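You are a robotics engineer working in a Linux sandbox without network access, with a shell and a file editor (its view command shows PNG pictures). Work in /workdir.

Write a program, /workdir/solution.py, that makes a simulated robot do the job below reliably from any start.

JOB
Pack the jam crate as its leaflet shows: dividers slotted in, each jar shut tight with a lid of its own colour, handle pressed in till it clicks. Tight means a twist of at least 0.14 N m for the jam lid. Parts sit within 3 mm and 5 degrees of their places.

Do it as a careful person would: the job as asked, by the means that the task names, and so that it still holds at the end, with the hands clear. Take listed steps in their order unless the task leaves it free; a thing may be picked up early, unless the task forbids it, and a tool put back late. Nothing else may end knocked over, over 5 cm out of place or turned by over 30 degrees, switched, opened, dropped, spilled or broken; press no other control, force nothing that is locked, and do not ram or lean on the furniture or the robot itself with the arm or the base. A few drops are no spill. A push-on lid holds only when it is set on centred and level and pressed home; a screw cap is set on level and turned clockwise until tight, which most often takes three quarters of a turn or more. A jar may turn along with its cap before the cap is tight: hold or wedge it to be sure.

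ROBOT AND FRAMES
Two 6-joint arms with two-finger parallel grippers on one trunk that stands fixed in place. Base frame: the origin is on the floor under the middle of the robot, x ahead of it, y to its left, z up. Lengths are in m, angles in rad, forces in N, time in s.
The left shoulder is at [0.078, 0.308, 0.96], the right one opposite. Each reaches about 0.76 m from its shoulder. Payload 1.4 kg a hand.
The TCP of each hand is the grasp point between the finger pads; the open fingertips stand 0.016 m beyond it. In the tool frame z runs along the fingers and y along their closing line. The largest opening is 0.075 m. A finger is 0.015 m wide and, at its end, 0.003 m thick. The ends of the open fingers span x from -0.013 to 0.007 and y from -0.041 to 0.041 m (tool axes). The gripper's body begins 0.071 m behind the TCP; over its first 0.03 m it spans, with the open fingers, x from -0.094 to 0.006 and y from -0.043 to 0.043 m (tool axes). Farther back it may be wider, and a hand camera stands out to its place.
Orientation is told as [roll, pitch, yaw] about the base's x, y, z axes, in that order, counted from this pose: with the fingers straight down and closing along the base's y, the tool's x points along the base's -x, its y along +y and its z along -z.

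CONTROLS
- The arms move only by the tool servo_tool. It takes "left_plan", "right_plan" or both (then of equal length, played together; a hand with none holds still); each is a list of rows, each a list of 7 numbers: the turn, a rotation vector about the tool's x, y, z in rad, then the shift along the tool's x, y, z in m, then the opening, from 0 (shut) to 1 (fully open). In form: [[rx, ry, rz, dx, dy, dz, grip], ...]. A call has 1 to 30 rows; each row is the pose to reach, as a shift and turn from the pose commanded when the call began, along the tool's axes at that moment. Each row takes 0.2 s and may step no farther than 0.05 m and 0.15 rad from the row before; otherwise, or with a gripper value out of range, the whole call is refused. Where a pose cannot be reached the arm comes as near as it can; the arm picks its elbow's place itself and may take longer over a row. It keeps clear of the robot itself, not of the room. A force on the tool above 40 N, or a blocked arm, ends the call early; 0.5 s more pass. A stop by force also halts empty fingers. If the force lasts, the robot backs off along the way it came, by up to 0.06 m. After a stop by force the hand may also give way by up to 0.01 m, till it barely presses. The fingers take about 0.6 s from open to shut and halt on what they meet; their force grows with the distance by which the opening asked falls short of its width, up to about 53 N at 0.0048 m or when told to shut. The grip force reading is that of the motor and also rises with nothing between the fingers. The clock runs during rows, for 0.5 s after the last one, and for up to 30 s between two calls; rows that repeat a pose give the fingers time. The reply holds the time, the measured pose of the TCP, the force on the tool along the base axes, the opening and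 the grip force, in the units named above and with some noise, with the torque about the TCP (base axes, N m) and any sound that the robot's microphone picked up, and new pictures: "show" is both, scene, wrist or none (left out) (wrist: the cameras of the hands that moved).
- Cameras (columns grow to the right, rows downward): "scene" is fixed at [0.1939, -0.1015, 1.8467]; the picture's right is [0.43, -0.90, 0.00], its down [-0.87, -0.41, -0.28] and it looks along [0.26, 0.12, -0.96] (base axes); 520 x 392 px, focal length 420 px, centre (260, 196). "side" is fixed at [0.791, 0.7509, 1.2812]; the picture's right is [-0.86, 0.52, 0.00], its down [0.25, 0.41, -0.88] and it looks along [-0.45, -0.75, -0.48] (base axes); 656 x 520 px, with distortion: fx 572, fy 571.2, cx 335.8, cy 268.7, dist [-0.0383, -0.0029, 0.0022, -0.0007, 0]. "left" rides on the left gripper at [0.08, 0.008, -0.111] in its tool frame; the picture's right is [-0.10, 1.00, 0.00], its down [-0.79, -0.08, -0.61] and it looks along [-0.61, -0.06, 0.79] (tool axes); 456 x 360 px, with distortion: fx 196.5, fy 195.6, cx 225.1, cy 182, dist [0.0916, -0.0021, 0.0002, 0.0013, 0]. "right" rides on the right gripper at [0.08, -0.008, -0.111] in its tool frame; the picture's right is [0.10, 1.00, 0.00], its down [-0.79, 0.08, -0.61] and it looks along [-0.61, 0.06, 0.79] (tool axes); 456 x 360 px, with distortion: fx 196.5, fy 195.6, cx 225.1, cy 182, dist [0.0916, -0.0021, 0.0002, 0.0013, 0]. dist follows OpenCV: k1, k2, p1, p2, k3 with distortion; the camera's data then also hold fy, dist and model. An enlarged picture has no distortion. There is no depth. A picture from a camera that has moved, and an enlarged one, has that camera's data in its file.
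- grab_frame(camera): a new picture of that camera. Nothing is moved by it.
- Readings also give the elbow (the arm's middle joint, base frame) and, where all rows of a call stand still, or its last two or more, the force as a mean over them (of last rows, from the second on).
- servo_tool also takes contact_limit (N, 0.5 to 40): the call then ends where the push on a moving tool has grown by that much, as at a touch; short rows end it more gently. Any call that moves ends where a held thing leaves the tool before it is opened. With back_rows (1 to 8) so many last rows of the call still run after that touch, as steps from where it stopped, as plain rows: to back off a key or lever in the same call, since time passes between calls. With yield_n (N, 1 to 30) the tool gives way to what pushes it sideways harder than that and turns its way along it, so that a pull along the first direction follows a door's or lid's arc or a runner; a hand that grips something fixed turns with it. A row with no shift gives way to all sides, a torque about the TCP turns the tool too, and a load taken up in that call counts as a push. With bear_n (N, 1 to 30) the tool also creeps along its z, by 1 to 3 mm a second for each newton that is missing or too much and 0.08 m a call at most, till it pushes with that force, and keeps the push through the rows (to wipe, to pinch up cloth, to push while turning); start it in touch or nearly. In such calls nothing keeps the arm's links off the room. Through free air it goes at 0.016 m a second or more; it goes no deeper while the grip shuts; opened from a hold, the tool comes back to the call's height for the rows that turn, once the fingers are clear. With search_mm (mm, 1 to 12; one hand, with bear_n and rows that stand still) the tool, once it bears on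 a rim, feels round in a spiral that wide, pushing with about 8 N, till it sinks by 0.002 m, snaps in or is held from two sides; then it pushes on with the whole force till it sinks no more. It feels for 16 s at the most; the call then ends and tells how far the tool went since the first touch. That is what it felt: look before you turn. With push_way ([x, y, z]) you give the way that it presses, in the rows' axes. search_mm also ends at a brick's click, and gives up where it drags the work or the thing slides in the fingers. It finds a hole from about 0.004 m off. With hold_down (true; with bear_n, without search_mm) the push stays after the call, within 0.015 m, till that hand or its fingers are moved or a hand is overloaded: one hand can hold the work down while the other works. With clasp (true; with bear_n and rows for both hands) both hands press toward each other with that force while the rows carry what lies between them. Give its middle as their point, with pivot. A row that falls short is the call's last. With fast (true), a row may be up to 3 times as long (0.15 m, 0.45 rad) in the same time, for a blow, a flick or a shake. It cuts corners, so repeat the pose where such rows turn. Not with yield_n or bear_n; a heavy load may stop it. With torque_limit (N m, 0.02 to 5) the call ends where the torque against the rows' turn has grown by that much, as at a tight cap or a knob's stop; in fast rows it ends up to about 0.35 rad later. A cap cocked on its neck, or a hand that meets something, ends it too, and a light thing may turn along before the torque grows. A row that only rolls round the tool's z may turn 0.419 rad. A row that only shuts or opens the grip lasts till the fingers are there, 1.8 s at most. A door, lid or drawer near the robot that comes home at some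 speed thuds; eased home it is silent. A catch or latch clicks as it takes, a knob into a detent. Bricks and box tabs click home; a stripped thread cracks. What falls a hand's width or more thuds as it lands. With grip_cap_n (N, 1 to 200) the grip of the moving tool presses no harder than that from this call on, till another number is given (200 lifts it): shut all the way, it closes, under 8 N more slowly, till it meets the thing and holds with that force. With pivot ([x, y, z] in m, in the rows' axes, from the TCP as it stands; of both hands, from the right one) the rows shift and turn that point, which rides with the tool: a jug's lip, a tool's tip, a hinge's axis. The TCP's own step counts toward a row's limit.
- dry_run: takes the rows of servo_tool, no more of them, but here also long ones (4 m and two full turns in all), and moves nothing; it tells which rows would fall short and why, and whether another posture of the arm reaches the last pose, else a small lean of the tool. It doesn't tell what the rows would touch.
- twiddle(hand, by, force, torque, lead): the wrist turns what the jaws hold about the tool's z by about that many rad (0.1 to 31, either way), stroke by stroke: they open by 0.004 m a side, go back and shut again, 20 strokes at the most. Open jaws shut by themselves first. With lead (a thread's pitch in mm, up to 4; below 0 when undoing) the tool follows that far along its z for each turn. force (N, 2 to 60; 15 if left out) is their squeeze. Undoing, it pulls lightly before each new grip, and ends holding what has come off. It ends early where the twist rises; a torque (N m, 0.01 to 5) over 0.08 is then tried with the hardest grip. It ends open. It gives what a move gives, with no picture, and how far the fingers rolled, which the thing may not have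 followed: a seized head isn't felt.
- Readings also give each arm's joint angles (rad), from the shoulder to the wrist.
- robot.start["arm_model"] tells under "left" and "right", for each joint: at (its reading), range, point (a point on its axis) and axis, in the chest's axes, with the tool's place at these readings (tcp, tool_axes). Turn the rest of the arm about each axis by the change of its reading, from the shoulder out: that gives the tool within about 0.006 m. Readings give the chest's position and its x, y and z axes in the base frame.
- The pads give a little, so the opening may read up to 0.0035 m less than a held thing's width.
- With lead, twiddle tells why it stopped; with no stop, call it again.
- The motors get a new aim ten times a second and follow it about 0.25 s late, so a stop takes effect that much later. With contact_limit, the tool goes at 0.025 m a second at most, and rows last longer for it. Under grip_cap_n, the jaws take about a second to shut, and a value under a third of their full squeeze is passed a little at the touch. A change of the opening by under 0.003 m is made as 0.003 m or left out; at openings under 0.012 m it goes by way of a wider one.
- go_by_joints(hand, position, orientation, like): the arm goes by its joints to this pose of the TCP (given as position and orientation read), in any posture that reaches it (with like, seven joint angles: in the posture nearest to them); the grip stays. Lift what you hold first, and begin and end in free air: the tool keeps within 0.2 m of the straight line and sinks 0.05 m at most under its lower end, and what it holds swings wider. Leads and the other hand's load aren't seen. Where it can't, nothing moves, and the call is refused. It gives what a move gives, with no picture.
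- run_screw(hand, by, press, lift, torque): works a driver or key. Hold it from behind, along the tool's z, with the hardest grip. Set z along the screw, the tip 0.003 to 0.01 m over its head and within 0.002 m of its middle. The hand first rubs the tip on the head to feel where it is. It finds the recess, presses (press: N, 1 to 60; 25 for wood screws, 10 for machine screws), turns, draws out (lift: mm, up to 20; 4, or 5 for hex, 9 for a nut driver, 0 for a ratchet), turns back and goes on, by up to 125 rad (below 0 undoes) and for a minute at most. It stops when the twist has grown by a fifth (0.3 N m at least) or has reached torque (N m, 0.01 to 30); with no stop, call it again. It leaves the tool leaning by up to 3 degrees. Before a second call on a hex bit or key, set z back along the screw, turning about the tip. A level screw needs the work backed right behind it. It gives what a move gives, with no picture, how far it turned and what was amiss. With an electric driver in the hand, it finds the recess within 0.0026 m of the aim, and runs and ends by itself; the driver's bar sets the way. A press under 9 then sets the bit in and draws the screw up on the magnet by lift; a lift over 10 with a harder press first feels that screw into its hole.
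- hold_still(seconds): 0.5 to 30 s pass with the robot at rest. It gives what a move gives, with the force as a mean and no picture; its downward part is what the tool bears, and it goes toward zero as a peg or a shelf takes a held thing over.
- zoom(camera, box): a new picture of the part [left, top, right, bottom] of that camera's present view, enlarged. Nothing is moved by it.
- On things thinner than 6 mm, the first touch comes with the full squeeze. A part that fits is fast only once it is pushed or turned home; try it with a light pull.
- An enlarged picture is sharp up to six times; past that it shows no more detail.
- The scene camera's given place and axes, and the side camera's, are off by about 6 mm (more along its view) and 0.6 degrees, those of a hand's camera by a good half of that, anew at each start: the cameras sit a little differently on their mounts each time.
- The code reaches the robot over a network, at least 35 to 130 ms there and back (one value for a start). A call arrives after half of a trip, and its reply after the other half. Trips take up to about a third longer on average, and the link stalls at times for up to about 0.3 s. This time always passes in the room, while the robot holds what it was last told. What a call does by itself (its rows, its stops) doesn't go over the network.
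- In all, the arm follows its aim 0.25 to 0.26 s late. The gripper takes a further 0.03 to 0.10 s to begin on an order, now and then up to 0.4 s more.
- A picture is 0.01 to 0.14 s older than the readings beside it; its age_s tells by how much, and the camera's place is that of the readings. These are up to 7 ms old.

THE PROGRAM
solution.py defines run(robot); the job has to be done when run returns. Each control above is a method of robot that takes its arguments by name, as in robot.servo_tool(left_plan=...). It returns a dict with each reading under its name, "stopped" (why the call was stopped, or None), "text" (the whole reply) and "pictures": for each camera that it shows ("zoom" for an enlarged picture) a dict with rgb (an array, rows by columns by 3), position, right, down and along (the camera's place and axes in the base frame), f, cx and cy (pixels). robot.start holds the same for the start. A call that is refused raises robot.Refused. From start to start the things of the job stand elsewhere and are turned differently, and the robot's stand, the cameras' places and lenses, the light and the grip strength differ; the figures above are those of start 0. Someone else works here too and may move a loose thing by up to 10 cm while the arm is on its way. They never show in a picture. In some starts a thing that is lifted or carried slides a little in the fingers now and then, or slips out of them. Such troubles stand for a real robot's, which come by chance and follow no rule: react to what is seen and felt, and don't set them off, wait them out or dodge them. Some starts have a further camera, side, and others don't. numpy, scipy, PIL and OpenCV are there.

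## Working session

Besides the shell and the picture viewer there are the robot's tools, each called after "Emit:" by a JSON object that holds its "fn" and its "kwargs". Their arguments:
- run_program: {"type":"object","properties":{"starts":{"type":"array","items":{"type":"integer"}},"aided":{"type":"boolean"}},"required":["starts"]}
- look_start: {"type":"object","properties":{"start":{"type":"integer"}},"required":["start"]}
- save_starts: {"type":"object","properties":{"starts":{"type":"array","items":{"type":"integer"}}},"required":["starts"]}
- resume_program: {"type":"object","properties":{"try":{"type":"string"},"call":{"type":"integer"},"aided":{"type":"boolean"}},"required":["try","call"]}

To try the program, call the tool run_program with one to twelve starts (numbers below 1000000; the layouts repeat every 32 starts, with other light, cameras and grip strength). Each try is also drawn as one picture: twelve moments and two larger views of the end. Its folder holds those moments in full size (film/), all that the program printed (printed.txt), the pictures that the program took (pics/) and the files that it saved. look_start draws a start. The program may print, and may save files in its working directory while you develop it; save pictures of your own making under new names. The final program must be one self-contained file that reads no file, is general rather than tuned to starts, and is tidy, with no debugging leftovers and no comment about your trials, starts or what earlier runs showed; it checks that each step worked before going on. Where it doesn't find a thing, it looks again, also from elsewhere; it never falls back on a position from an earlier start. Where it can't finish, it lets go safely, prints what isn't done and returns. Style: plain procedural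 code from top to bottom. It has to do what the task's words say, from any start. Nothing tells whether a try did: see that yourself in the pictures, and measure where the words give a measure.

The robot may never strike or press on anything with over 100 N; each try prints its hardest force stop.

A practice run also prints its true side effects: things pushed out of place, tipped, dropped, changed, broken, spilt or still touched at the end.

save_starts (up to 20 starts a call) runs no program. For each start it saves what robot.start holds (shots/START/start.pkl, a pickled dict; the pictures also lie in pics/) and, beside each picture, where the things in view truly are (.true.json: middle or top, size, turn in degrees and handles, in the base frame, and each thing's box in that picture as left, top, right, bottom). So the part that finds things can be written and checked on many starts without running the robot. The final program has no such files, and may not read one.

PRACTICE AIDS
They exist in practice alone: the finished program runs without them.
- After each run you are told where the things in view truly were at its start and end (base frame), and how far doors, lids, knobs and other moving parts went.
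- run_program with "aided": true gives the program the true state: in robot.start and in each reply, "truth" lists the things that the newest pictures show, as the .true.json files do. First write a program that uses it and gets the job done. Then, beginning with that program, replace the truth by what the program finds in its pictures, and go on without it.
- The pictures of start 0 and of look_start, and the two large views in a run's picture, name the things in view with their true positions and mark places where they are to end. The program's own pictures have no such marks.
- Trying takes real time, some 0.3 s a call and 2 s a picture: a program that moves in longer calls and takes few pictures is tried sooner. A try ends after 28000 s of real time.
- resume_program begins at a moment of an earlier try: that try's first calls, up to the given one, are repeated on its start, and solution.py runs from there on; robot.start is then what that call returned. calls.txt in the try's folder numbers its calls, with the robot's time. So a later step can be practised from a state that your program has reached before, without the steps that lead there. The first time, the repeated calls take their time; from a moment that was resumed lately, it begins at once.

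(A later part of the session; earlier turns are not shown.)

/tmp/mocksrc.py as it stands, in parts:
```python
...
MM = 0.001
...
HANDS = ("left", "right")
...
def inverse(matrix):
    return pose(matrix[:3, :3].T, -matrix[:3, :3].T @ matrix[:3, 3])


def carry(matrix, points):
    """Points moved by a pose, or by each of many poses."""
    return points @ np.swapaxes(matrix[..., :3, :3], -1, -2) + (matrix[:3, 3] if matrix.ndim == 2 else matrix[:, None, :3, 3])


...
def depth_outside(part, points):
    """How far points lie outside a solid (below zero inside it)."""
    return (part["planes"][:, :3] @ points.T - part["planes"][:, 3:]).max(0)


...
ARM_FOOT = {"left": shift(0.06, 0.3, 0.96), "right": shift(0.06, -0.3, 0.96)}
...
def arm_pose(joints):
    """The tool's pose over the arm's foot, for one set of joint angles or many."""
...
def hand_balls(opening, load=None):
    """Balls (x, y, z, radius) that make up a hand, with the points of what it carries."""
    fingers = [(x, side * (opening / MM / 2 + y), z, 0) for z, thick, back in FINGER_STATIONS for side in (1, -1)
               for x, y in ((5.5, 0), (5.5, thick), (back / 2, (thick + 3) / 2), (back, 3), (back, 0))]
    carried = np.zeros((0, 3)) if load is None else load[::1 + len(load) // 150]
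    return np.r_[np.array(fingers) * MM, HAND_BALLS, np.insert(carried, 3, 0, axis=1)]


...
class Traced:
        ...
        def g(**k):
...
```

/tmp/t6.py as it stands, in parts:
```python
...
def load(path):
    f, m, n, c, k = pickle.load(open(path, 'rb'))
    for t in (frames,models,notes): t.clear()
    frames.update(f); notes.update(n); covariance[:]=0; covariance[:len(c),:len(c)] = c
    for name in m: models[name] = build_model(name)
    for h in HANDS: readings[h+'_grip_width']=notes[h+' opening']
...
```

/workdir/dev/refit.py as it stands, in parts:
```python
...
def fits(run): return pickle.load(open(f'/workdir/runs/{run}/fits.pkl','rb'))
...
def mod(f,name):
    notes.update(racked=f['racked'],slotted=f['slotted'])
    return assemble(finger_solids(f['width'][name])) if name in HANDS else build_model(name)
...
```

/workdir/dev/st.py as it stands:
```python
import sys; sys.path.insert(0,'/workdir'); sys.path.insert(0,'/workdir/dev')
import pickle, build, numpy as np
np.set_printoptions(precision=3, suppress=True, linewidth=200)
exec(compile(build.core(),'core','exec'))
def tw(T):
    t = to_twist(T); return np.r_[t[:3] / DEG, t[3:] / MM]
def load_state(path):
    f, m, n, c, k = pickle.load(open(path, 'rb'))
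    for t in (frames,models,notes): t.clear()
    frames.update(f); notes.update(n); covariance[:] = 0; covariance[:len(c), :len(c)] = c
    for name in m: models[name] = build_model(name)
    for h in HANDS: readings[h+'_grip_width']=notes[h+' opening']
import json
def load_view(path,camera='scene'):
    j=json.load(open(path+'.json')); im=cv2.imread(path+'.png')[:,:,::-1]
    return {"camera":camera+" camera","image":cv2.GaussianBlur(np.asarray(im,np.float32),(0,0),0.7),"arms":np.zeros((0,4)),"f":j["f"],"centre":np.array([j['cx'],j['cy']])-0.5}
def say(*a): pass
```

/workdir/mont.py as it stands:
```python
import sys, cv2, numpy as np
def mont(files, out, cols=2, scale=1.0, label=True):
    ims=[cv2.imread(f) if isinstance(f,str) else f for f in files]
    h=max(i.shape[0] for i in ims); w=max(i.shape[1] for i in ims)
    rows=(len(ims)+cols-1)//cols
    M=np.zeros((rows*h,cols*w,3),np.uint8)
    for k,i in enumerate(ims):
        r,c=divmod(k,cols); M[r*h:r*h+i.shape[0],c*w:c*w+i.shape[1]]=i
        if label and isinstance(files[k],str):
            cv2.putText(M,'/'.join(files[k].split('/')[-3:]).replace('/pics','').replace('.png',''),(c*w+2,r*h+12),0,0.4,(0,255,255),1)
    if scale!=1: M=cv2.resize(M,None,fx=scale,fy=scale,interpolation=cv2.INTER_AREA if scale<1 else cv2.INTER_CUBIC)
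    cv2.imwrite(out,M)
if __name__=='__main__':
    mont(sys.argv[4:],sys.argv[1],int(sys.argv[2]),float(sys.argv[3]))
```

```bash
cd /workdir; show(){ awk -v a=$2 -v b=$3 '{n=substr($1,2)+0} n>=a&&n<=b' runs/$R'_start'$1/trace.txt | grep -v "checkpoint\|pattern\|\] turn" | cut -c1-${4:-150}; }; R=033; show 79 1363 1407 130; echo; show 79 540 601 120| grep -v "feel" | grep "PLAN\|REJ\|settled\|SETB\|SLIP\|width\|deliver\|down"; python3 mont.py v/a.png 3 0.6 runs/033_start79/fit135{1,2,4}.jpg $(ls runs/033_start79/fit140*.jpg | tail -3)
```

```text
[1363 1232s] lower [-0.1 -0.  -0.1 -0.1 -0.1 21.6] lag 9.1 [-9.4, -1.1, -0.1]
[1364 1233s] feel [ 0.   0.  -0.3  0.1 -0.4 21.3] [-2.6, -1.6, 0.3]
[1365 1234s] feel [ 0.1  0.1 -0.3  1.2  0.1 20.8] [-7.8, -5.1, -0.6]
[1366 1234s] feel [-0.2  0.  -0.3  1.5 -0.3 21.1] [8.4, 2.8, 4.4]
[1367 1235s] feel [-0.4 -0.1 -0.2  1.  -0.3 21.1] [5.0, 0.9, 3.6]
[1368 1236s] feel [-0.4 -0.1 -0.2  0.7 -0.3 21. ] [2.7, 2.5, 3.6]
[1369 1237s] feel [-0.4 -0.1 -0.2  0.8 -1.  20.6] [-9.0, -0.6, -0.4]
[1370 1238s] feel [ 0.  -0.1 -0.3  0.7 -1.  20.3] [-13.1, -2.0, -0.4]
[1371 1238s] feel [ 0.2 -0.  -0.4  1.  -1.4 20.1] [-4.0, -1.2, 1.1]
[1372 1239s] feel [ 0.2 -0.1 -0.2  2.3 -1.3 20.4] [7.1, 2.6, 4.5]
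[1373 1240s] feel [-0.1 -0.1 -0.2  4.  -1.4 18.7] [3.9, 2.4, 2.6]
[1373 1240s] entered [-0.1 -0.1 -0.2  4.  -1.4 18.7]
[1373 1240s] lower [-0.   1.5 -0.2 -0.  -0.1 18.6] lag 6.2 [3.9, 2.4, 2.6]
[1374 1241s] lower [-0.3  0.6 -0.2  0.9 -0.4 18.5] lag 9.1 [3.0, 2.2, 3.1]
[1375 1242s] feel [-0.2  0.6 -0.1  1.2 -0.5 18.2] [-3.1, -1.8, 1.1]
[1376 1242s] feel [-0.3  0.5 -0.1  1.9 -0.5 17.9] [-5.6, -3.4, 2.2]
[1377 1243s] feel [-0.6  0.3 -0.1  2.4 -0.9 18.4] [6.9, 1.8, 4.5]
[1378 1244s] feel [-0.9  0.1 -0.   2.4 -0.8 18.4] [6.1, 3.1, 3.6]
[1379 1245s] feel [-0.9  0.1 -0.   2.1 -0.9 18.2] [2.6, 1.6, 3.6]
[1380 1245s] feel [-0.8 -0.  -0.1  2.1 -0.8 18. ] [-12.3, -3.3, -0.3]
[1381 1246s] feel [-0.4  0.1 -0.1  2.3 -1.  17.7] [-5.3, -0.7, 0.9]
[1382 1247s] feel [-0.1  0.3 -0.1  2.3 -1.  17.5] [-5.0, -1.0, 0.6]
[1383 1248s] feel [ 0.   0.3 -0.   3.  -0.8 17.4] [-2.4, -1.6, 1.6]
[1384 1249s] feel [-0.2  0.3  0.   5.2 -1.  15.7] [3.1, 0.9, 2.5]
[1384 1249s] entered [-0.2  0.3  0.   5.2 -1.  15.7]
[1384 1249s] lower [-0.2  2.3  0.   0.1 -0.  15.8] lag 6.3 [3.1, 0.9, 2.5]
[1385 1249s] lower [-0.8  0.2  0.2  3.7 -0.9 15.4] lag 2.7 [4.1, 1.6, 3.2]
[1386 1250s] lower [-0.4 -0.7  0.2  4.5 -0.9 15.5] lag 5.7 [-2.1, 1.6, 2.4]
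[1387 1251s] lower [ 0.1 -0.4  0.5  3.2 -1.5  7.4] lag 0.6 [-0.2, 0.1, 1.8]
[1388 1252s] lower [ 0.1 -0.6  0.2  1.8 -1.3  4.3] lag 0.5 [-0.1, 1.9, -1.3]
[1389 1252s] lower [-0.1 -0.6  0.1  1.8 -1.   3.5] lag 2.8 [-0.9, -0.3, 1.5]
[1390 1253s] lower [-0.4 -0.5  0.2  1.1 -1.8  3. ] lag 5.2 [3.5, 0.9, 4.9]
[1391 1254s] lower [-0.4 -0.5  0.1  1.4 -1.6  3.1] lag 8.3 [7.4, 1.5, 5.6]
[1392 1255s] press 2 [-0.   0.2 -0.2 -2.   0.9  0.3] [-5.6, -2.1, 3.9]
[1393 1256s] press 4 [ 0.   0.4 -0.2 -3.2  1.3 -0.1] [2.4, -0.6, 8.4]
[1394 1256s] press 6 [ 0.1  0.5 -0.1 -3.7  1.4 -0.8] [0.9, -0.8, 10.5]
[1395 1257s] press 8 [ 0.1  0.6 -0.2 -4.   1.5 -0.9] [1.6, 0.4, 13.1]
[1396 1258s] press 10 [ 0.2  0.7 -0.1 -4.5  2.  -1.3] [-0.4, 0.1, 15.1]
[1397 1259s] press 12 [ 0.2  0.7 -0.1 -4.5  2.  -1.7] [0.4, 0.1, 18.0]
[1398 1260s] press 14 [ 0.1  0.7 -0.2 -4.8  2.  -2. ] [4.3, 0.5, 21.5]
[1399 1260s] press 16 [ 0.1  0.8 -0.2 -5.1  1.9 -2.1] [-1.4, -0.4, 20.3]
[1400 1260s]    call servo_tool {} F [1.9, -0.2, 23.0] M [0.12, -0.07, 0.14] w 0.0128 None ['heard: snap']
[1400 1261s] press 18 [ 0.5  1.  -0.1 -6.4  4.9 -4.7] [1.9, -0.2, 23.0]
[1405 1266s] fit right crate q 0.90 n 88 moved [-0.   0.1  0.2  0.1 -1.9 -0.1] other 0.90 
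[1406 1266s] fit right handle q 0.63 n 79 moved [ 0.   0.  -0.3 -0.3  0.1  0.4] other 0.63 
[1406 1266s] LEFT AT handle [-0.   0.  -0.1  0.   0.   0.1]

[543 484s] fit left  jar purple 1 q 0.26 n 164 moved [ 0.9 -0.3  0.5 -1.  -0.   0.1] other 0.34 REJECTED
[544 484s] fit left  jar purple 1 q 0.26 n 163 moved [ 0.7 -0.2  1.1 -1.1 -0.3  0. ] other 0.33 REJECTED
[547 487s] settled [ 0.1 -0.2 -0.   0.5  0.6 38.6]
[581 515s] SETBACK 29
[583 516s] deliver jar purple 1 None 0.0
[585 520s] fit left  jar purple 1 q 0.24 n 175 moved [-1.   0.7 -0.6  0.1 -0.3  0.6] other 0.37 REJECTED
[586 520s] fit left  jar purple 1 q 0.24 n 175 moved [-1.   0.7 -0.4  0.2 -0.2  0.6] other 0.36 REJECTED
[601 536s] SLIPPED jar purple 1
```

View /workdir/v/a.png

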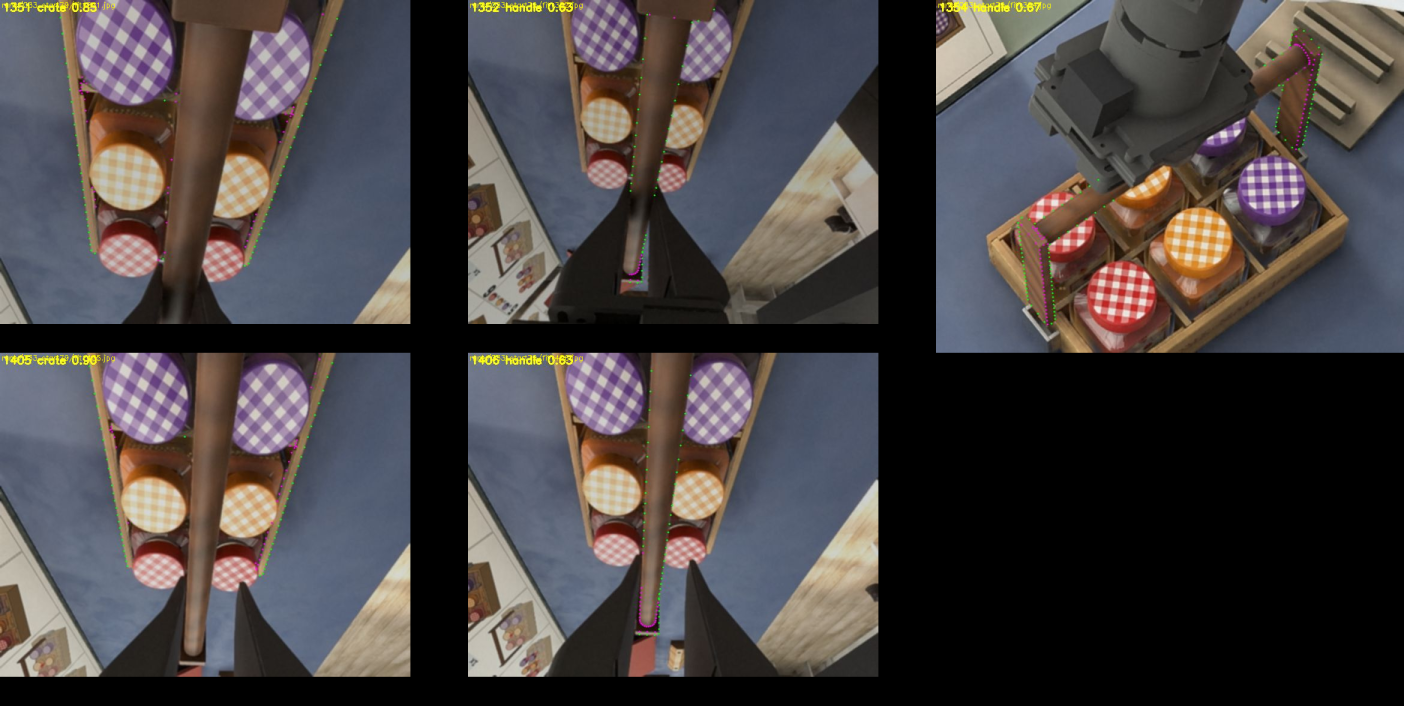

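```bash
cd /workdir; cat > dev/show.sh <<'EOF'
#!/bin/bash
awk -v a=$3 -v b=$4 '{n=substr($1,2)+0} n>=a&&n<=b' /workdir/runs/$1_start$2/trace.txt | grep -v "checkpoint\|pattern\|\] turn\|\] feel" | cut -c1-${5:-130}
EOF
chmod +x dev/show.sh; dev/show.sh 033 79 445 545 | grep -v "lower\|crate" | head -50; echo; dev/show.sh 033 79 583 625 | grep -v "lower\|crate"
```

```text
[478 439s] fit left  jar purple 1 q 0.27 n 175 moved [ 0.2  0.   0.4 -0.6 -0.2  0.2] other 0.37 REJECTED
[479 439s] fit left  jar purple 1 q 0.26 n 176 moved [ 0.3 -0.  -0.5 -0.5 -0.1  0.2] other 0.37 REJECTED
[483 441s] fit left  jar purple 1 q 0.26 n 175 moved [ 0.2  0.1  1.2 -0.8 -0.4  0.2] other 0.36 REJECTED
[484 441s] fit left  jar purple 1 q 0.25 n 175 moved [ 0.1  0.2  1.1 -0.9 -0.4  0.1] other 0.36 REJECTED
[489 444s] fit left  jar purple 1 q 0.27 n 165 moved [ 0.6 -0.   0.2 -0.7  0.2  0.2] other 0.31 REJECTED
[490 444s] fit left  jar purple 1 q 0.27 n 165 moved [ 0.3 -0.   1.4 -0.8 -0.2  0.1] other 0.35 REJECTED
[496 450s] settled [-0.   0.1 -0.  -0.   0.2 37.7]
[501 454s] entered [-0.2  0.2 -0.3 -0.4  0.1 35.3]
[532 478s] fit left  jar purple 1 q 0.26 n 171 moved [ 0.5 -0.1  0.5 -1.2 -0.5  0.1] other 0.36 REJECTED
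[533 478s] fit left  jar purple 1 q 0.26 n 171 moved [ 0.4  0.   1.  -2.3 -1.  -0.1] other 0.37 REJECTED
[537 480s] fit left  jar purple 1 q 0.25 n 175 moved [ 0.   0.   1.3 -0.9 -0.7  0.1] other 0.34 REJECTED
[538 480s] fit left  jar purple 1 q 0.25 n 175 moved [-0.3  0.3  1.7 -1.  -0.8  0.1] other 0.34 REJECTED
[543 484s] fit left  jar purple 1 q 0.26 n 164 moved [ 0.9 -0.3  0.5 -1.  -0.   0.1] other 0.34 REJECTED
[544 484s] fit left  jar purple 1 q 0.26 n 163 moved [ 0.7 -0.2  1.1 -1.1 -0.3  0. ] other 0.33 REJECTED

[583 516s] deliver jar purple 1 None 0.0
[585 520s] fit left  jar purple 1 q 0.24 n 175 moved [-1.   0.7 -0.6  0.1 -0.3  0.6] other 0.37 REJECTED
[586 520s] fit left  jar purple 1 q 0.24 n 175 moved [-1.   0.7 -0.4  0.2 -0.2  0.6] other 0.36 REJECTED
[597 530s] fit left  jar purple 1 q 0.36 n 183 moved [-0.2  0.1  2.6 -1.   0.3  0.6] other 0.43 
[600 536s] fit scene rack q 0.78 n 662 moved [ 0.1 -0.1  0.4 -0.5 -1.7  0.7] other 0.78 
[601 536s] fit scene jar purple 1 q 0.63 n 217 moved [-0.  -0.2 14.1  1.2 -1.   0.3] other 0.54 
[601 536s] SLIPPED jar purple 1
[602 536s] fit scene lid purple 1 q 0.47 n 84 moved [-0.4  0.3  0.  -0.9  0.3  2.8] other 0.47 
[603 536s] fit scene lid purple 2 q 0.54 n 84 moved [-1.3  0.6 -0.  -0.1 -0.4 -0.4] other 0.54 
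[604 536s] fit scene lid red 1 q 0.71 n 84 moved [-1.4  0.2 -0.  -0.9  1.6  4.5] other 0.72 
[605 536s] fit scene lid orange 1 q 0.78 n 84 moved [-0.5  0.6  0.  -1.3  1.3  5.5] other 0.77 
[606 536s] fit scene lid orange 2 q 0.78 n 84 moved [-0.4  1.  -0.1 -1.1  1.4  4.3] other 0.76 
[607 536s] fit scene lid red 2 q 0.69 n 84 moved [-1.   0.9 -0.  -0.2  0.2  0.6] other 0.68 
[610 544s] bare {}
[612 544s] fit right jar purple 1 q 0.56 n 197 moved [-0.1 -0.1 -0.4  0.5 -0.2 -0.3] other 0.56 
[614 546s] fit right jar purple 1 q 0.54 n 192 moved [-0.1 -0.1 -0.2  0.2  0.4 -0.5]  
[619 550s] fit right jar purple 1 q 0.66 n 191 moved [ 0.  -0.   0.2  0.5 -1.1 -0.2]  
[619 550s] before close [ 0.  -0.   0.4  0.1  1.7  0.7]
[620 552s] width 0.0338
[623 554s] fit right jar purple 1 q 0.65 n 165 moved [ 0.  -0.1 -0.2  0.3 -0.   0.8] other 0.65 
[625 558s] fit right jar purple 1 q 0.52 n 165 moved [-0.  -0.   0.4 -0.2 -0.1  0.2] other 0.52 
```

```bash
cd /workdir; dev/show.sh 033 13 915 1030 | grep -v "lower\|scene" | head -60; echo ------8;  dev/show.sh 033 8 1035 1100 | grep -v "lower\|scene" | head -50
```

```text
[919 861s] askew 0.1
[923 864s] fit right crate q 0.77 n 231 moved [ 0.8  1.  -0.8 -0.7  1.4  0.5] other 0.76 
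[924 864s] fit right lid purple 1 q 0.53 n 84 moved [ 0.1  0.7 -0.1  2.   0.4  1.3] other 0.53 
[924 864s] LEFT AT lid purple 1 [0.  0.1 0.  0.7 0.1 0.3]
[924 864s] PLAN lid purple 2 -> jar purple 2 right cost 1.3 pitch 10 [0. 0.]
[926 867s] bare {}
[928 867s] fit right lid purple 2 q 0.54 n 84 moved [-0.2  0.2  0.1 -0.4 -0.6 -0.4] other 0.56 
[930 868s] fit right lid purple 2 q 0.54 n 84 moved [-0.4  0.2  0.   0.2 -0.1 -0.7]  
[937 874s] fit right lid purple 2 q 0.51 n 84 moved [-0.3  0.1 -0.1  0.1 -0.5 -1.8]  
[937 874s] before close [ 0.4 -0.8  0.1 -6.1  0.1 -8.1]
[939 875s] SETBACK 29
[949 884s] PLAN lid purple 2 -> jar purple 2 right cost 1.3 pitch 10 [0. 0.]
[951 891s] bare {}
[953 891s] fit right lid purple 2 q 0.55 n 84 moved [-0.2 -0.1 -0.  -0.1 -0.   0.1] other 0.55 
[955 893s] fit right lid purple 2 q 0.55 n 84 moved [-0.2  0.1 -0.  -0.2  0.3 -0.6]  
[963 899s] fit right lid purple 2 q 0.51 n 84 moved [-0.1  0.  -0.3  0.5 -0.5 -1.7]  
[963 899s] before close [ 0.5 -0.7  0.1 -4.7  0.9 -5.2]
[965 901s] SETBACK 26
[975 909s] PLAN lid purple 2 -> jar purple 2 right cost 1.3 pitch 10 [0. 0.]
[977 916s] bare {}
[979 916s] fit right lid purple 2 q 0.54 n 84 moved [-0.3 -0.   0.1  0.  -0.3 -0.1] other 0.54 
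[981 918s] fit right lid purple 2 q 0.56 n 84 moved [-0.1 -0.1  0.  -0.   0.6 -0.5]  
[987 922s] fit right lid purple 2 q 0.51 n 84 moved [-0.1  0.1 -0.1 -0.4  0.2 -1.6]  
[987 922s] before close [ 0.6 -0.1 -0.  -3.7 -1.2 -5.9]
[989 924s] SETBACK 23
[999 933s] PLAN lid purple 2 -> jar purple 2 right cost 1.3 pitch 10 [0. 0.]
[1001 940s] bare {}
[1003 940s] fit right lid purple 2 q 0.54 n 84 moved [-0.3 -0.   0.   0.1 -0.1  0. ] other 0.55 
[1005 942s] fit right lid purple 2 q 0.53 n 84 moved [-0.1 -0.2  0.1  0.   0.2 -0.1]  
[1011 946s] fit right lid purple 2 q 0.47 n 84 moved [ 0.1  0.  -0.1  0.4 -0.1 -1.4]  
[1011 946s] before close [ 0.1  0.   0.2 -0.4  0.5 -3.8]
[1014 950s] width 0.0388
[1017 952s] fit right lid purple 2 q 0.52 n 75 moved [-0.9  0.3 -0.2  0.4  0.2 -0.2] other 0.53 
[1017 952s] deliver lid purple 2 jar purple 2 1.2
[1019 956s] fit right lid purple 2 q 0.54 n 75 moved [-0.3 -0.2 -0.1  0.3  0.2 -0.4] other 0.54 
[1020 956s] fit right crate q 0.69 n 227 moved [-0.3 -0.  -0.4  0.1  1.   1.6] other 0.69 
[1021 956s] fit right jar purple 2 q 0.57 n 129 moved [ 0.2 -0.7 -0.8  0.8 -0.2 -1. ]  
[1023 958s] fit right crate q 0.71 n 222 moved [-0.2 -0.3 -0.2  0.2 -0.2  0.7]  
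[1024 958s] fit right lid purple 2 q 0.50 n 76 moved [ 0.7 -0.3 -0.2  0.1  0.2 -0.2] other 0.49 
[1026 959s] fit right crate q 0.73 n 219 moved [-0.1 -0.2 -0.1  0.1 -0.2  0.6]  
[1027 959s] fit right lid purple 2 q 0.55 n 75 moved [ 0.2 -0.2 -0.1  0.3  0.3 -0.3] other 0.54 
[1027 959s] settled [ 0.3 -0.2 -0.2  0.1 -0.3 13.9]
------8
[1037 1021s] askew -0.5
[1041 1024s] fit right crate q 0.75 n 268 moved [ 0.4 -0.1 -0.3  0.   1.   1. ] other 0.75 
[1042 1024s] fit right lid orange 2 q 0.47 n 84 moved [-0.7 -0.1 -0.1 -0.3  1.1  0.6] other 0.48 
[1042 1024s] LEFT AT lid orange 2 [-0.1 -0.  -0.   0.   0.4  0.1]
[1042 1024s] PLAN lid red 2 -> jar red 1 right cost 1.6 pitch 15 [0. 0.]
[1044 1028s] bare {}
[1046 1028s] fit right lid red 2 q 0.74 n 84 moved [-0.5  0.2 -0.  -0.3 -1.3  0.2] other 0.74 
[1048 1030s] fit right lid red 2 q 0.69 n 84 moved [-0.2 -0.   0.   0.   0.2 -0.5]  
[1054 1035s] fit right lid red 2 q 0.64 n 84 moved [-0.1  0.1  0.   0.1 -0.2 -1.7]  
[1054 1035s] before close [ 0.4 -0.7  0.  -3.3 -0.  -4.3]
[1056 1037s] SETBACK 29
[1064 1046s] PLAN lid red 2 -> jar red 1 right cost 1.6 pitch 15 [0. 0.]
[1066 1052s] bare {}
[1068 1052s] fit right lid red 2 q 0.71 n 84 moved [-0.4 -0.  -0.  -0.6  0.   0.4] other 0.72 
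[1070 1054s] fit right lid red 2 q 0.00 n 84 moved [0. 0. 0. 0. 0. 0.]  REJECTED
[1070 1054s] SETBACK 26
[1076 1062s] LOST lid red 2
[1078 1062s] tint lid red 2 [92.3  2. ]
[1078 1062s] PLAN lid red 2 -> jar red 1 right cost 1.7 pitch 15 [0. 0.]
[1080 1069s] bare {}
[1082 1069s] fit right lid red 2 q 0.76 n 84 moved [-0.3 -0.3  0.   0.3 -0.3  0.6] other 0.78 
[1084 1071s] fit right lid red 2 q 0.73 n 84 moved [-0.2 -0.2 -0.  -0.2  0.4 -0.2]  
[1087 1074s] fit right lid red 2 q 0.62 n 84 moved [ 0.2 -0.1 -0.   0.2 -0.2 -0.5]  
[1087 1074s] before close [ 0.3 -0.1 -0.2 -0.7  0.8 -1.3]
[1088 1075s] width 0.0387
[1091 1078s] fit right lid red 2 q 0.59 n 68 moved [-1.2  0.7 -0.1  0.5 -0.1  0.1] other 0.62 
[1091 1078s] deliver lid red 2 jar red 1 1.6
[1093 1082s] fit right lid red 2 q 0.65 n 68 moved [ 0.7  1.5  0.1 -0.2  0.  -0. ] other 0.64 
[1094 1082s] fit right crate q 0.78 n 138 moved [-0.3  0.2 -0.   0.1 -0.2  0.3] other 0.79 
[1095 1082s] fit right jar red 1 q 0.63 n 114 moved [-0.   0.3  0.3 -0.3 -0.1  0. ]  
[1097 1084s] fit right crate q 0.78 n 127 moved [-0.3  0.1 -0.  -0.3 -0.1 -0.1]  
[1098 1084s] fit right lid red 2 q 0.51 n 70 moved [ 0.7  1.   0.1 -0.   0.  -0.1] other 0.51 
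```

```bash
cd /workdir; ls runs/033_start13/pics | sed -n 1,3p; python3 mont.py v/a.png 3 0.6 runs/033_start13/fit0{928,930,937}.jpg runs/033_start8/fit10{48,54,70}.jpg; cd dev; cat > chk.py <<'EOF'
from st import *
import sys
np.set_printoptions(precision=2, suppress=True, linewidth=200)
for run,ns in (('033_start13',(930,937,963,987,1011)),('033_start8',(1048,1054,1070,1087))):
    F=pickle.load(open(f'/workdir/runs/{run}/fits.pkl','rb'))
    for f in F:
        if f['n'] in ns:
            q=f['read']['right']; T=ARM_FOOT['right']@arm_pose(q)
            print(run,f['n'],q,T[:3,3], 'crate rel', (inverse(f['others']['crate'])@f['placed'])[:3,3]/MM, 'hand in crate', (inverse(f['others']['crate'])@f['others']['right'])[:3,[3,0,1]].T.round(3).tolist())
EOF
python3 chk.py
```

```text
000_left.json
000_left.png
000_right.json
033_start13 930 [ 0.71  0.72  0.07 -0.97 -0.01 -0.2 ] [ 0.36 -0.03  0.78] crate rel [ -80.19 -109.14   -0.29] hand in crate [[-0.077, -0.113, 0.04], [0.486, -0.857, -0.17], [-0.87, -0.493, -0.003]]
033_start13 937 [ 0.72  0.75  0.07 -1.02 -0.01 -0.2 ] [ 0.37 -0.02  0.77] crate rel [ -80.27 -108.98   -0.56] hand in crate [[-0.081, -0.108, 0.028], [0.484, -0.855, -0.188], [-0.871, -0.492, -0.007]]
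033_start13 963 [ 0.72  0.76  0.07 -1.02 -0.02 -0.21] [ 0.37 -0.02  0.77] crate rel [ -79.97 -109.42   -0.55] hand in crate [[-0.081, -0.109, 0.025], [0.483, -0.856, -0.186], [-0.872, -0.49, -0.008]]
033_start13 987 [ 0.72  0.77  0.06 -1.   -0.02 -0.21] [ 0.37 -0.02  0.77] crate rel [ -79.76 -109.97   -0.45] hand in crate [[-0.079, -0.11, 0.026], [0.488, -0.855, -0.175], [-0.869, -0.494, -0.011]]
033_start13 1011 [ 0.72  0.76  0.07 -1.02 -0.01 -0.21] [ 0.37 -0.02  0.76] crate rel [ -79.59 -110.21   -0.5 ] hand in crate [[-0.078, -0.113, 0.023], [0.486, -0.857, -0.173], [-0.87, -0.493, -0.002]]
033_start8 1048 [ 0.62  0.59  0.3  -1.17 -0.04 -0.15] [ 0.38 -0.07  0.78] crate rel [-29.6  -99.77  -0.2 ] hand in crate [[-0.028, -0.102, 0.041], [0.412, -0.874, -0.257], [-0.905, -0.426, -0.0]]
033_start8 1054 [ 0.62  0.63  0.33 -1.25 -0.05 -0.16] [ 0.38 -0.07  0.77] crate rel [-29.7  -99.56  -0.48] hand in crate [[-0.029, -0.101, 0.024], [0.41, -0.871, -0.272], [-0.906, -0.424, -0.007]]
033_start8 1070 [ 0.62  0.58  0.3  -1.17 -0.03 -0.15] [ 0.38 -0.07  0.78] crate rel [ -29.54 -100.25   -0.06] hand in crate [[-0.028, -0.103, 0.042], [0.411, -0.874, -0.26], [-0.904, -0.427, 0.006]]
033_start8 1087 [ 0.81  0.76  0.08 -1.05 -0.17 -0.71] [0.36 0.01 0.76] crate rel [-105.5  -121.8    -0.22] hand in crate [[-0.106, -0.125, 0.021], [0.05, -0.964, -0.262], [-0.999, -0.05, -0.006]]
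```

View /workdir/v/a.png

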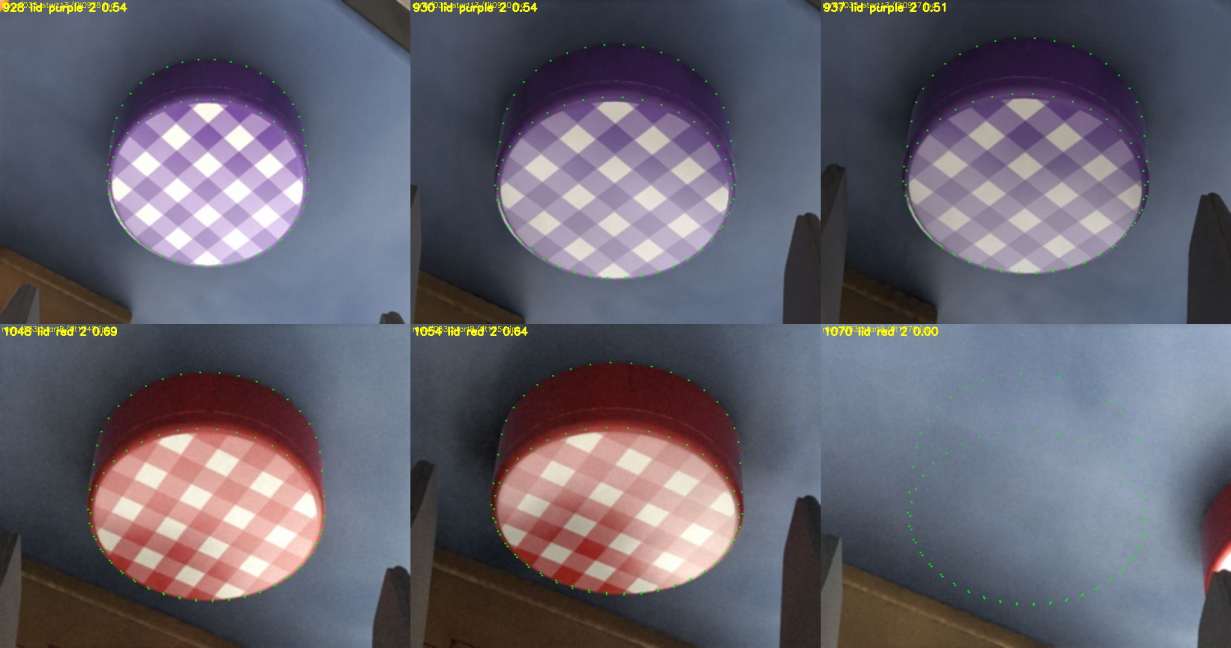

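```bash
cd /workdir/dev; cat > chk.py <<'EOF'
from refit import *
import sys
np.set_printoptions(precision=1, suppress=True, linewidth=200)
for run,ns in (('033_start13',(937,963,987,1011)),('033_start8',(1054,))):
    F=pickle.load(open(f'/workdir/runs/{run}/fits.pkl','rb'))
    for f in F:
        if f['n'] in ns:
            balls=hand_balls(f['width']['right']); H=f['others']['right']; out=[]
            for o,p in f['others'].items():
                if o in HANDS: continue
                loc=carry(inverse(p)@H,balls[:,:3]); g=np.min([depth_outside(s,loc) for s in mod(f,o)['solids']],0)-balls[:,3]
                out.append((round(g.min()/MM,1),o,(balls[g.argmin()]/MM).round().tolist()))
            print(run,f['n'],f['width']['right'],sorted(out)[:3])
EOF
python3 chk.py; cd ..; grep -n "^\[93[0-9] \|^\[105[0-6] " runs/033_start13/trace.txt runs/033_start8/trace.txt | grep call | cut -c1-300; ls runs/033_start13/film runs/033_start8/film | tr '\n' ' '
```

```text
033_start13 937 0.0575 [(np.float64(0.0), 'lid orange 2', [-7.0, -29.0, 16.0, 0.0]), (np.float64(0.1), 'jar purple 1', [6.0, -50.0, -44.0, 0.0]), (np.float64(0.1), 'jar purple 2', [6.0, -50.0, -44.0, 0.0])]
033_start13 963 0.0575 [(np.float64(0.1), 'lid orange 2', [-5.0, 32.0, 12.0, 0.0]), (np.float64(0.1), 'lid red 2', [-5.0, 32.0, 12.0, 0.0]), (np.float64(0.2), 'lid purple 1', [-34.0, 41.0, -44.0, 0.0])]
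033_start13 987 0.0575 [(np.float64(0.1), 'jar purple 2', [-18.0, -36.0, -22.0, 0.0]), (np.float64(0.1), 'jar red 1', [-18.0, -36.0, -22.0, 0.0]), (np.float64(0.2), 'jar purple 1', [-18.0, -36.0, -22.0, 0.0])]
033_start13 1011 0.0575 [(np.float64(0.1), 'jar purple 2', [-35.0, -32.0, -22.0, 0.0]), (np.float64(0.1), 'lid orange 2', [6.0, 33.0, 8.0, 0.0]), (np.float64(0.1), 'lid red 2', [6.0, 33.0, 8.0, 0.0])]
033_start8 1054 0.0576 [(np.float64(0.3), 'jar purple 2', [-18.0, -36.0, -22.0, 0.0]), (np.float64(0.4), 'jar orange 2', [-18.0, -36.0, -22.0, 0.0]), (np.float64(0.4), 'lid orange 2', [6.0, 54.0, -55.0, 0.0])]
runs/033_start13/film: 00_0s.png 01_42s.png 02_94s.png 03_134s.png 04_213s.png 05_296s.png 06_459s.png 07_630s.png 08_774s.png 09_909s.png 10_1119s.png 11_1286s.png  runs/033_start8/film: 00_0s.png 01_45s.png 02_96s.png 03_138s.png 04_193s.png 05_311s.png 06_427s.png 07_656s.png 08_767s.png 09_896s.png 10_1102s.png 11_1231s.png 
```

```bash
cd /workdir/dev; sed -i "s/for s in mod(f,o)\['solids'\]\]/for s in mod(f,o)['solids'] if np.ptp(s['corners'][:,2])>0.5*MM]/; s/round(g.min()\/MM,1)/float(round(g.min()\/MM,1))/" chk.py; python3 chk.py; cd ..; python3 mont.py v/a.png 2 1.0 runs/033_start13/film/09_909s.png runs/033_start8/film/10_1102s.png
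```

```text
033_start13 937 0.0575 [(9.2, 'crate', [-26.0, -32.0, -12.0, 0.0]), (10.4, 'lid red 1', [-68.0, -32.0, -44.0, 0.0]), (12.8, 'jar red 1', [-35.0, -32.0, -22.0, 0.0])]
033_start13 963 0.0575 [(9.7, 'lid red 1', [-68.0, -32.0, -44.0, 0.0]), (10.9, 'crate', [-26.0, -32.0, -12.0, 0.0]), (13.2, 'jar red 1', [-68.0, -32.0, -44.0, 0.0])]
033_start13 987 0.0575 [(8.2, 'lid red 1', [-68.0, -32.0, -44.0, 0.0]), (11.0, 'crate', [-26.0, -32.0, -12.0, 0.0]), (11.7, 'jar red 1', [-68.0, -32.0, -44.0, 0.0])]
033_start13 1011 0.0575 [(9.4, 'lid red 1', [-68.0, -32.0, -44.0, 0.0]), (10.7, 'crate', [-35.0, -29.0, -22.0, 0.0]), (12.9, 'jar red 1', [-68.0, -32.0, -44.0, 0.0])]
033_start8 1054 0.0576 [(5.3, 'crate', [-26.0, -32.0, -12.0, 0.0]), (10.3, 'jar orange 1', [-35.0, -32.0, -22.0, 0.0]), (11.2, 'lid orange 2', [-68.0, -29.0, -44.0, 0.0])]
```

```bash
cd /workdir/dev; cat > chk.py <<'EOF'
from refit import *
import sys,glob,re,os
np.set_printoptions(precision=1, suppress=True, linewidth=200)
def hull(opening):
    P=[]
    for s in (1,-1):
        for u in np.linspace(0,1,25):
            for y in (0,3): P.append((-7.3-86.7*u,s*(opening/MM/2+y),16-71*u,0))
    return np.array(P)*MM
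R=[]
for d in sorted(glob.glob('/workdir/runs/033_*')+glob.glob('/workdir/runs/026_*')):
    F={f['n']:f for f in pickle.load(open(d+'/fits.pkl','rb'))}
    for l in open(d+'/trace.txt'):
        m=re.match(r'\[(\d+) .*before close \[(.*)\]',l)
        if not m or int(m[1]) not in F: continue
        f=F[int(m[1])]; e=np.array(m[2].split(),float); h=f['camera'].split()[0]
        if not f['name'].startswith('lid'): continue
        H=f['others'][h]; res=[]
        for balls in (hand_balls(f['width'][h]),hull(f['width'][h])):
            out=[(99,'',[])]
            for o,p in f['others'].items():
                if o in HANDS or np.linalg.norm(p[:3,3]-H[:3,3])>.25: continue
                loc=carry(inverse(p)@H,balls[:,:3]); g=np.min([depth_outside(s,loc) for s in mod(f,o)['solids'] if np.ptp(s['corners'][:,2])>0.5*MM],0)-balls[:,3]
                out.append((float(round(g.min()/MM,1)),o,(balls[g.argmin()]/MM).round().astype(int).tolist()))
            res.append(min(out))
        R.append((res[1][0],d[14:],f['n'],e[3:],res))
for r in sorted(R,key=lambda r:r[0])[:28]: print(r[1],r[2],r[3],r[4])
print('others blocked:')
for r in sorted(R,key=lambda r:r[0])[28:]:
    if r[3][2]<-2.2: print(r[1],r[2],r[3],r[4])
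EOF
python3 chk.py
```

```text
026_start79 996 [-1.6  2.5 -3. ] [(6.0, 'crate', [-26, 32, -12, 0]), (-4.7, 'jar orange 2', [-51, 32, -20, 0])]
033_start8 1054 [-3.3 -0.  -4.3] [(5.3, 'crate', [-26, -32, -12, 0]), (-2.1, 'crate', [-33, -32, -5, 0])]
033_start79 1017 [-0.  -0.4 -1.4] [(8.3, 'crate', [-35, 32, -22, 0]), (-1.7, 'crate', [-40, 29, -11, 0])]
033_start15 673 [ 0.   0.9 -0.1] [(9.7, 'crate', [-35, 32, -22, 0]), (-0.1, 'crate', [-40, 32, -11, 0])]
033_start75 638 [1.1 1.  0.6] [(6.1, 'crate', [-35, -32, -22, 0]), (-0.1, 'crate', [-43, 29, -14, 0])]
033_start75 527 [-0.9  0.2 -0.6] [(7.6, 'jar orange 2', [-68, -32, -44, 0]), (1.1, 'crate', [-43, -32, -14, 0])]
033_start13 963 [-4.7  0.9 -5.2] [(9.7, 'lid red 1', [-68, -32, -44, 0]), (1.4, 'crate', [-36, -32, -8, 0])]
026_start71 849 [-2.8  2.9  0.6] [(7.3, 'crate', [-35, -32, -22, 0]), (1.5, 'crate', [-43, -32, -14, 0])]
033_start13 987 [-3.7 -1.2 -5.9] [(8.2, 'lid red 1', [-68, -32, -44, 0]), (1.6, 'crate', [-36, -32, -8, 0])]
026_start75 81 [0.2 0.8 1.1] [(10.9, 'jar red 1', [-22, 38, -32, 0]), (2.1, 'crate', [-43, -32, -14, 0])]
026_start75 585 [ 1.9 -0.   0.1] [(9.4, 'jar orange 2', [-68, -32, -44, 0]), (2.1, 'jar orange 2', [-76, -32, -40, 0])]
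033_start13 937 [-6.1  0.1 -8.1] [(9.2, 'crate', [-26, -32, -12, 0]), (2.2, 'jar red 1', [-47, -32, -17, 0])]
033_start97 799 [-0.1  0.8  1.5] [(8.1, 'crate', [-35, -29, -22, 0]), (2.3, 'crate', [-43, 29, -14, 0])]
026_start71 605 [-1.1  0.3  0.3] [(7.3, 'jar red 1', [-68, -32, -44, 0]), (2.4, 'crate', [-43, -32, -14, 0])]
026_start13 103 [-1.  -0.6 -1.1] [(10.1, 'jar purple 2', [-68, -29, -44, 0]), (2.5, 'jar purple 2', [-51, -29, -20, 0])]
033_start13 1011 [-0.4  0.5 -3.8] [(9.4, 'lid red 1', [-68, -32, -44, 0]), (2.5, 'crate', [-40, -32, -11, 0])]
033_start71 672 [-0.1 -0.2  0.6] [(8.2, 'jar red 1', [-68, -32, -44, 0]), (2.7, 'crate', [-47, -32, -17, 0])]
033_start105 66 [ 0.7 -0.1  1. ] [(15.7, 'crate', [-35, 32, -22, 0]), (2.9, 'crate', [-47, 32, -17, 0])]
026_start73 49 [1.  1.  0.2] [(16.4, 'crate', [-35, -32, -22, 0]), (3.5, 'crate', [-47, -32, -17, 0])]
026_start75 681 [ 0.6  0.2 -0.7] [(12.5, 'jar purple 1', [-68, 29, -44, 0]), (4.2, 'crate', [-47, 32, -17, 0])]
033_start75 1015 [0.2 1.  1.3] [(8.0, 'lid orange 2', [-15, 32, 4, 0]), (4.2, 'lid orange 2', [-18, 32, 7, 0])]
026_start71 1079 [ 1.8  0.6 -2.2] [(-0.9, 'rack', [6, 30, 16, 0]), (4.7, 'rack', [-7, 30, 16, 0])]
033_start13 67 [ 0.6 -0.6  1.2] [(9.3, 'jar purple 2', [-68, -32, -44, 0]), (4.8, 'jar purple 2', [-76, -32, -40, 0])]
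026_start72 1029 [1.2 0.8 0.9] [(11.6, 'lid orange 2', [-68, -29, -44, 0]), (5.2, 'lid orange 2', [-72, -29, -37, 0])]
033_start66 1042 [0.9 0.4 1.2] [(3.7, 'lid orange 2', [6, -34, 4, 0]), (5.2, 'lid orange 2', [-7, -32, 16, 0])]
033_start15 773 [0.5 1.  0. ] [(16.1, 'lid red 1', [-94, 29, -55, 0]), (5.4, 'lid red 1', [-83, 29, -46, 0])]
033_start105 1134 [-0.3 -0.1 -0.9] [(16.1, 'crate', [-35, 29, -22, 0]), (5.7, 'crate', [-47, 32, -17, 0])]
033_start8 842 [ 0.7 -0.8  0.8] [(14.5, 'lid red 1', [-94, -32, -55, 0]), (6.1, 'crate', [-51, -32, -20, 0])]
others blocked:
```

```bash
cd /workdir; dev/show.sh 033 79 455 478 | grep -v crate; ls runs/033_start79/fit04[5-7]*.jpg | tr '\n' ' '; python3 mont.py v/a.png 3 0.6 $(ls runs/033_start79/fit04[5-7]*.jpg | tail -7 | head -6)
```

```text
[478 439s] fit left  jar purple 1 q 0.27 n 175 moved [ 0.2  0.   0.4 -0.6 -0.2  0.2] other 0.37 REJECTED
runs/033_start79/fit0478.jpg runs/033_start79/fit0479.jpg 
```

```bash
cd /workdir; grep -n "jar purple 1" runs/033_start79/trace.txt | head -14 | cut -c1-150; grep "^\[47[0-9] " runs/033_start79/trace.txt | cut -c1-150| head; N=$(grep "jar purple 1" runs/033_start79/trace.txt | grep " fit left" | head -7 | sed 's/^\[\([0-9]*\).*/\1/' | xargs printf "runs/033_start79/fit%04d.jpg "); python3 mont.py v/a.png 4 0.5 $N runs/033_start79/fit0597.jpg
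```

```text
15:[10 6s] tint jar purple 1 [12.5 -5.5]
16:[10 6s] fit scene jar purple 1 q 0.70 n 210 moved [-0.  -0.1  3.9  2.1 -0.1 -1.5] other 0.70 
17:[10 6s] labels jar purple 1 -2.00
55:[46 55s] fit scene jar purple 1 q 0.70 n 210 moved [-0.2 -0.1  0.  -0.1 -0.6 -1.1] other 0.70 
313:[408 377s] PLAN jar purple 1 -> crate left cost 6.2 pitch 40 [ 57.  -28.7]
316:[413 387s] fit left  jar purple 1 q 0.63 n 171 moved [-0.1 -0.1 -0.2 -0.3 -0.4  0.8] other 0.63 
317:[415 389s] fit left  jar purple 1 q 0.47 n 184 moved [ 0.1  0.1  0.  -0.6 -0.2 -0.1]  
318:[420 393s] fit left  jar purple 1 q 0.43 n 183 moved [ 0.2 -0.1 -0.1 -0.2  0.2 -0.3]  
321:[424 397s] fit left  jar purple 1 q 0.29 n 175 moved [ 0.1 -0.1  0.1 -0.3 -0.3  0.4] other 0.36 REJECTED
322:[425 397s] fit left  jar purple 1 q 0.29 n 175 moved [-0.  -0.1  0.1 -0.3 -0.4  0.4] other 0.38 REJECTED
323:[425 397s] deliver jar purple 1 crate 0.0
324:[427 403s] fit left  jar purple 1 q 0.26 n 175 moved [ 0.1  0.1  1.6 -0.9 -0.4  0.1] other 0.37 REJECTED
325:[428 403s] fit left  jar purple 1 q 0.26 n 175 moved [ 0.1  0.1  1.7 -0.9 -0.5  0.1] other 0.37 REJECTED
328:[432 405s] fit left  jar purple 1 q 0.26 n 167 moved [-0.1  0.   1.3 -0.8 -0.7  0.1] other 0.36 REJECTED
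[470 433s] feel [-0.9  0.7 -0.2 -9.9 -1.4 34.3] [-6.2, 6.8, -3.0]
[471 434s] feel [ -0.7   0.9  -0.3 -10.3  -4.1  34.2] [-4.1, 1.3, 0.9]
[472 434s] feel [-0.4  1.3 -0.4 -9.2 -5.3 34.5] [2.1, -2.1, -0.8]
[473 435s] feel [-0.9  2.  -0.6 -8.7 -5.2 34.9] [5.2, -6.3, -0.2]
[474 436s] feel [-1.2  2.3 -0.4 -6.1 -3.1 35.2] [9.9, -11.4, -0.4]
[475 437s] feel [-1.3  1.9 -0.3 -5.3 -0.8 34. ] [-6.0, 6.9, -2.0]
[478 439s] fit left  jar purple 1 q 0.27 n 175 moved [ 0.2  0.   0.4 -0.6 -0.2  0.2] other 0.37 REJECTED
[479 439s] fit left  jar purple 1 q 0.26 n 176 moved [ 0.3 -0.  -0.5 -0.5 -0.1  0.2] other 0.37 REJECTED
```

View /workdir/v/a.png

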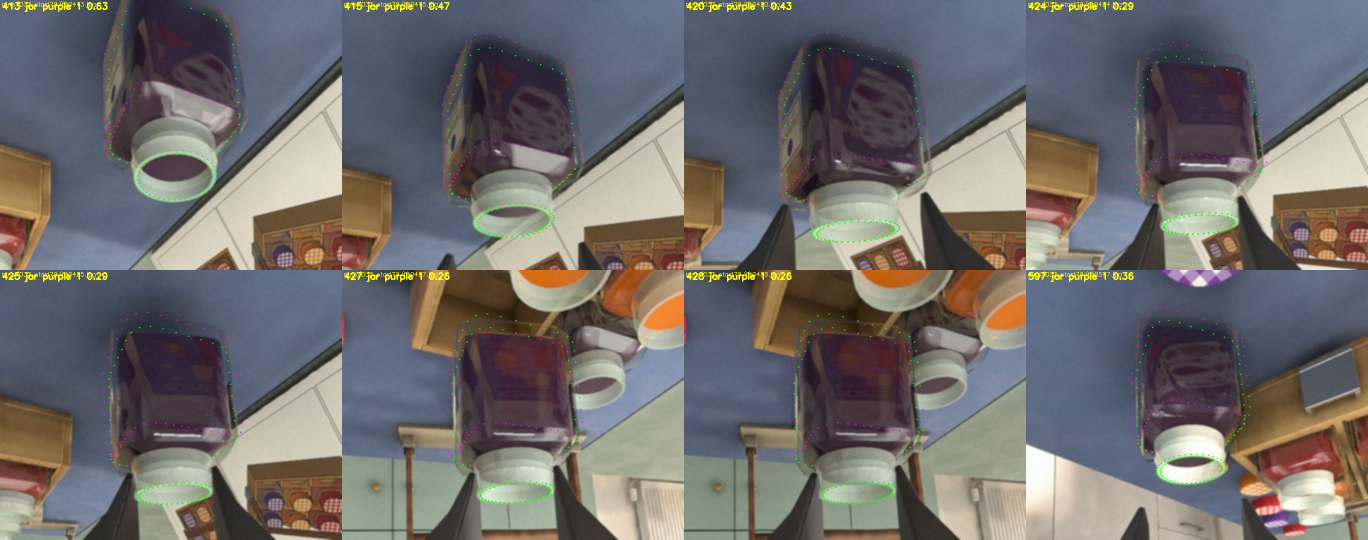

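```bash
cd /workdir/dev; cat > chk.py <<'EOF'
from refit import *
import sys,glob,re,os
R=[]
def ang(f):
    h=f['camera'].split()[0]; T=inverse(f['placed'])@f['others'][h]
    return np.degrees(np.arctan2(T[1,1],T[0,1]))%90, np.degrees(np.arccos(-T[2,2]))
for d in sorted(glob.glob('/workdir/runs/033_*')+glob.glob('/workdir/runs/026_*')+glob.glob('/workdir/runs/023_*')):
    FF=pickle.load(open(d+'/fits.pkl','rb')); F={f['n']:f for f in FF}
    for l in open(d+'/trace.txt'):
        m=re.match(r'\[(\d+) .*before close \[(.*)\]',l)
        if not m or int(m[1]) not in F: continue
        f=F[int(m[1])]
        if not f['name'].startswith('jar') or f['camera'].startswith('scene'): continue
        held=[g for g in FF if f['n']<g['n']<f['n']+22 and g['name']==f['name'] and g['parent'] in HANDS]
        if not held: continue
        a,p=ang(f); b,_=ang(held[-1]); R.append((round(a/7.5)%12*7.5,(b-a+45)%90-45,p,held[-1]['q']))
R=np.array(R)
for a in np.unique(R[:,0]):
    r=R[R[:,0]==a]; print(a,len(r),' '.join('%.0f(%.0f)'%(x[1],x[2]) for x in r[np.argsort(r[:,2])][-14:]))
EOF
python3 chk.py
```

```text
0.0 57 0(20) 2(20) 1(20) -1(25) 0(25) 2(25) -1(25) -0(25) 0(30) 0(30) 1(40) -1(40) -1(40) 0(40)
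7.5 11 0(10) 3(10) 1(15) 2(15) -1(15) 2(15) 0(20) -1(25) 0(25) -0(35) -1(35)
15.0 16 -1(20) -8(20) 0(20) -3(20) -4(25) 1(25) -8(25) -1(25) -5(25) -0(25) -1(35) 1(35) -0(35) -1(40)
22.5 32 -11(25) -20(25) 0(25) -8(25) -14(25) -11(30) -1(30) 0(30) -0(30) -6(35) -1(40) -8(40) -11(40) -14(40)
30.0 23 1(25) -0(30) -0(30) 0(30) -19(30) 0(30) -10(31) -20(35) -0(35) -7(35) -1(35) -3(40) 0(40) 0(40)
37.5 20 -0(20) -0(20) 1(20) 0(20) -0(25) -0(25) 0(30) -0(30) 1(30) -1(35) -0(40) -0(40) -0(40) -0(40)
45.0 17 0(10) -1(15) 8(15) 0(20) 0(20) -1(20) -0(20) 0(20) -0(25) -0(25) 0(30) -0(30) 0(35) 1(35)
52.5 25 0(15) -0(15) 0(20) 0(20) 0(20) 1(25) 0(25) 0(30) 0(30) 1(30) 0(30) -1(30) 0(30) 0(30)
60.0 11 -0(15) -0(15) -0(15) 0(20) 0(20) 0(20) -0(25) 0(25) -0(30) 0(30) -0(40)
67.5 6 1(10) 0(10) 0(15) 0(20) -0(20) 0(20)
75.0 7 6(20) 7(20) 4(20) 3(20) 3(30) 7(30) 9(40)
82.5 12 1(10) 2(15) 1(15) 1(15) -0(15) -0(15) 1(15) 0(20) 0(25) 0(25) -3(30) 3(30)
```

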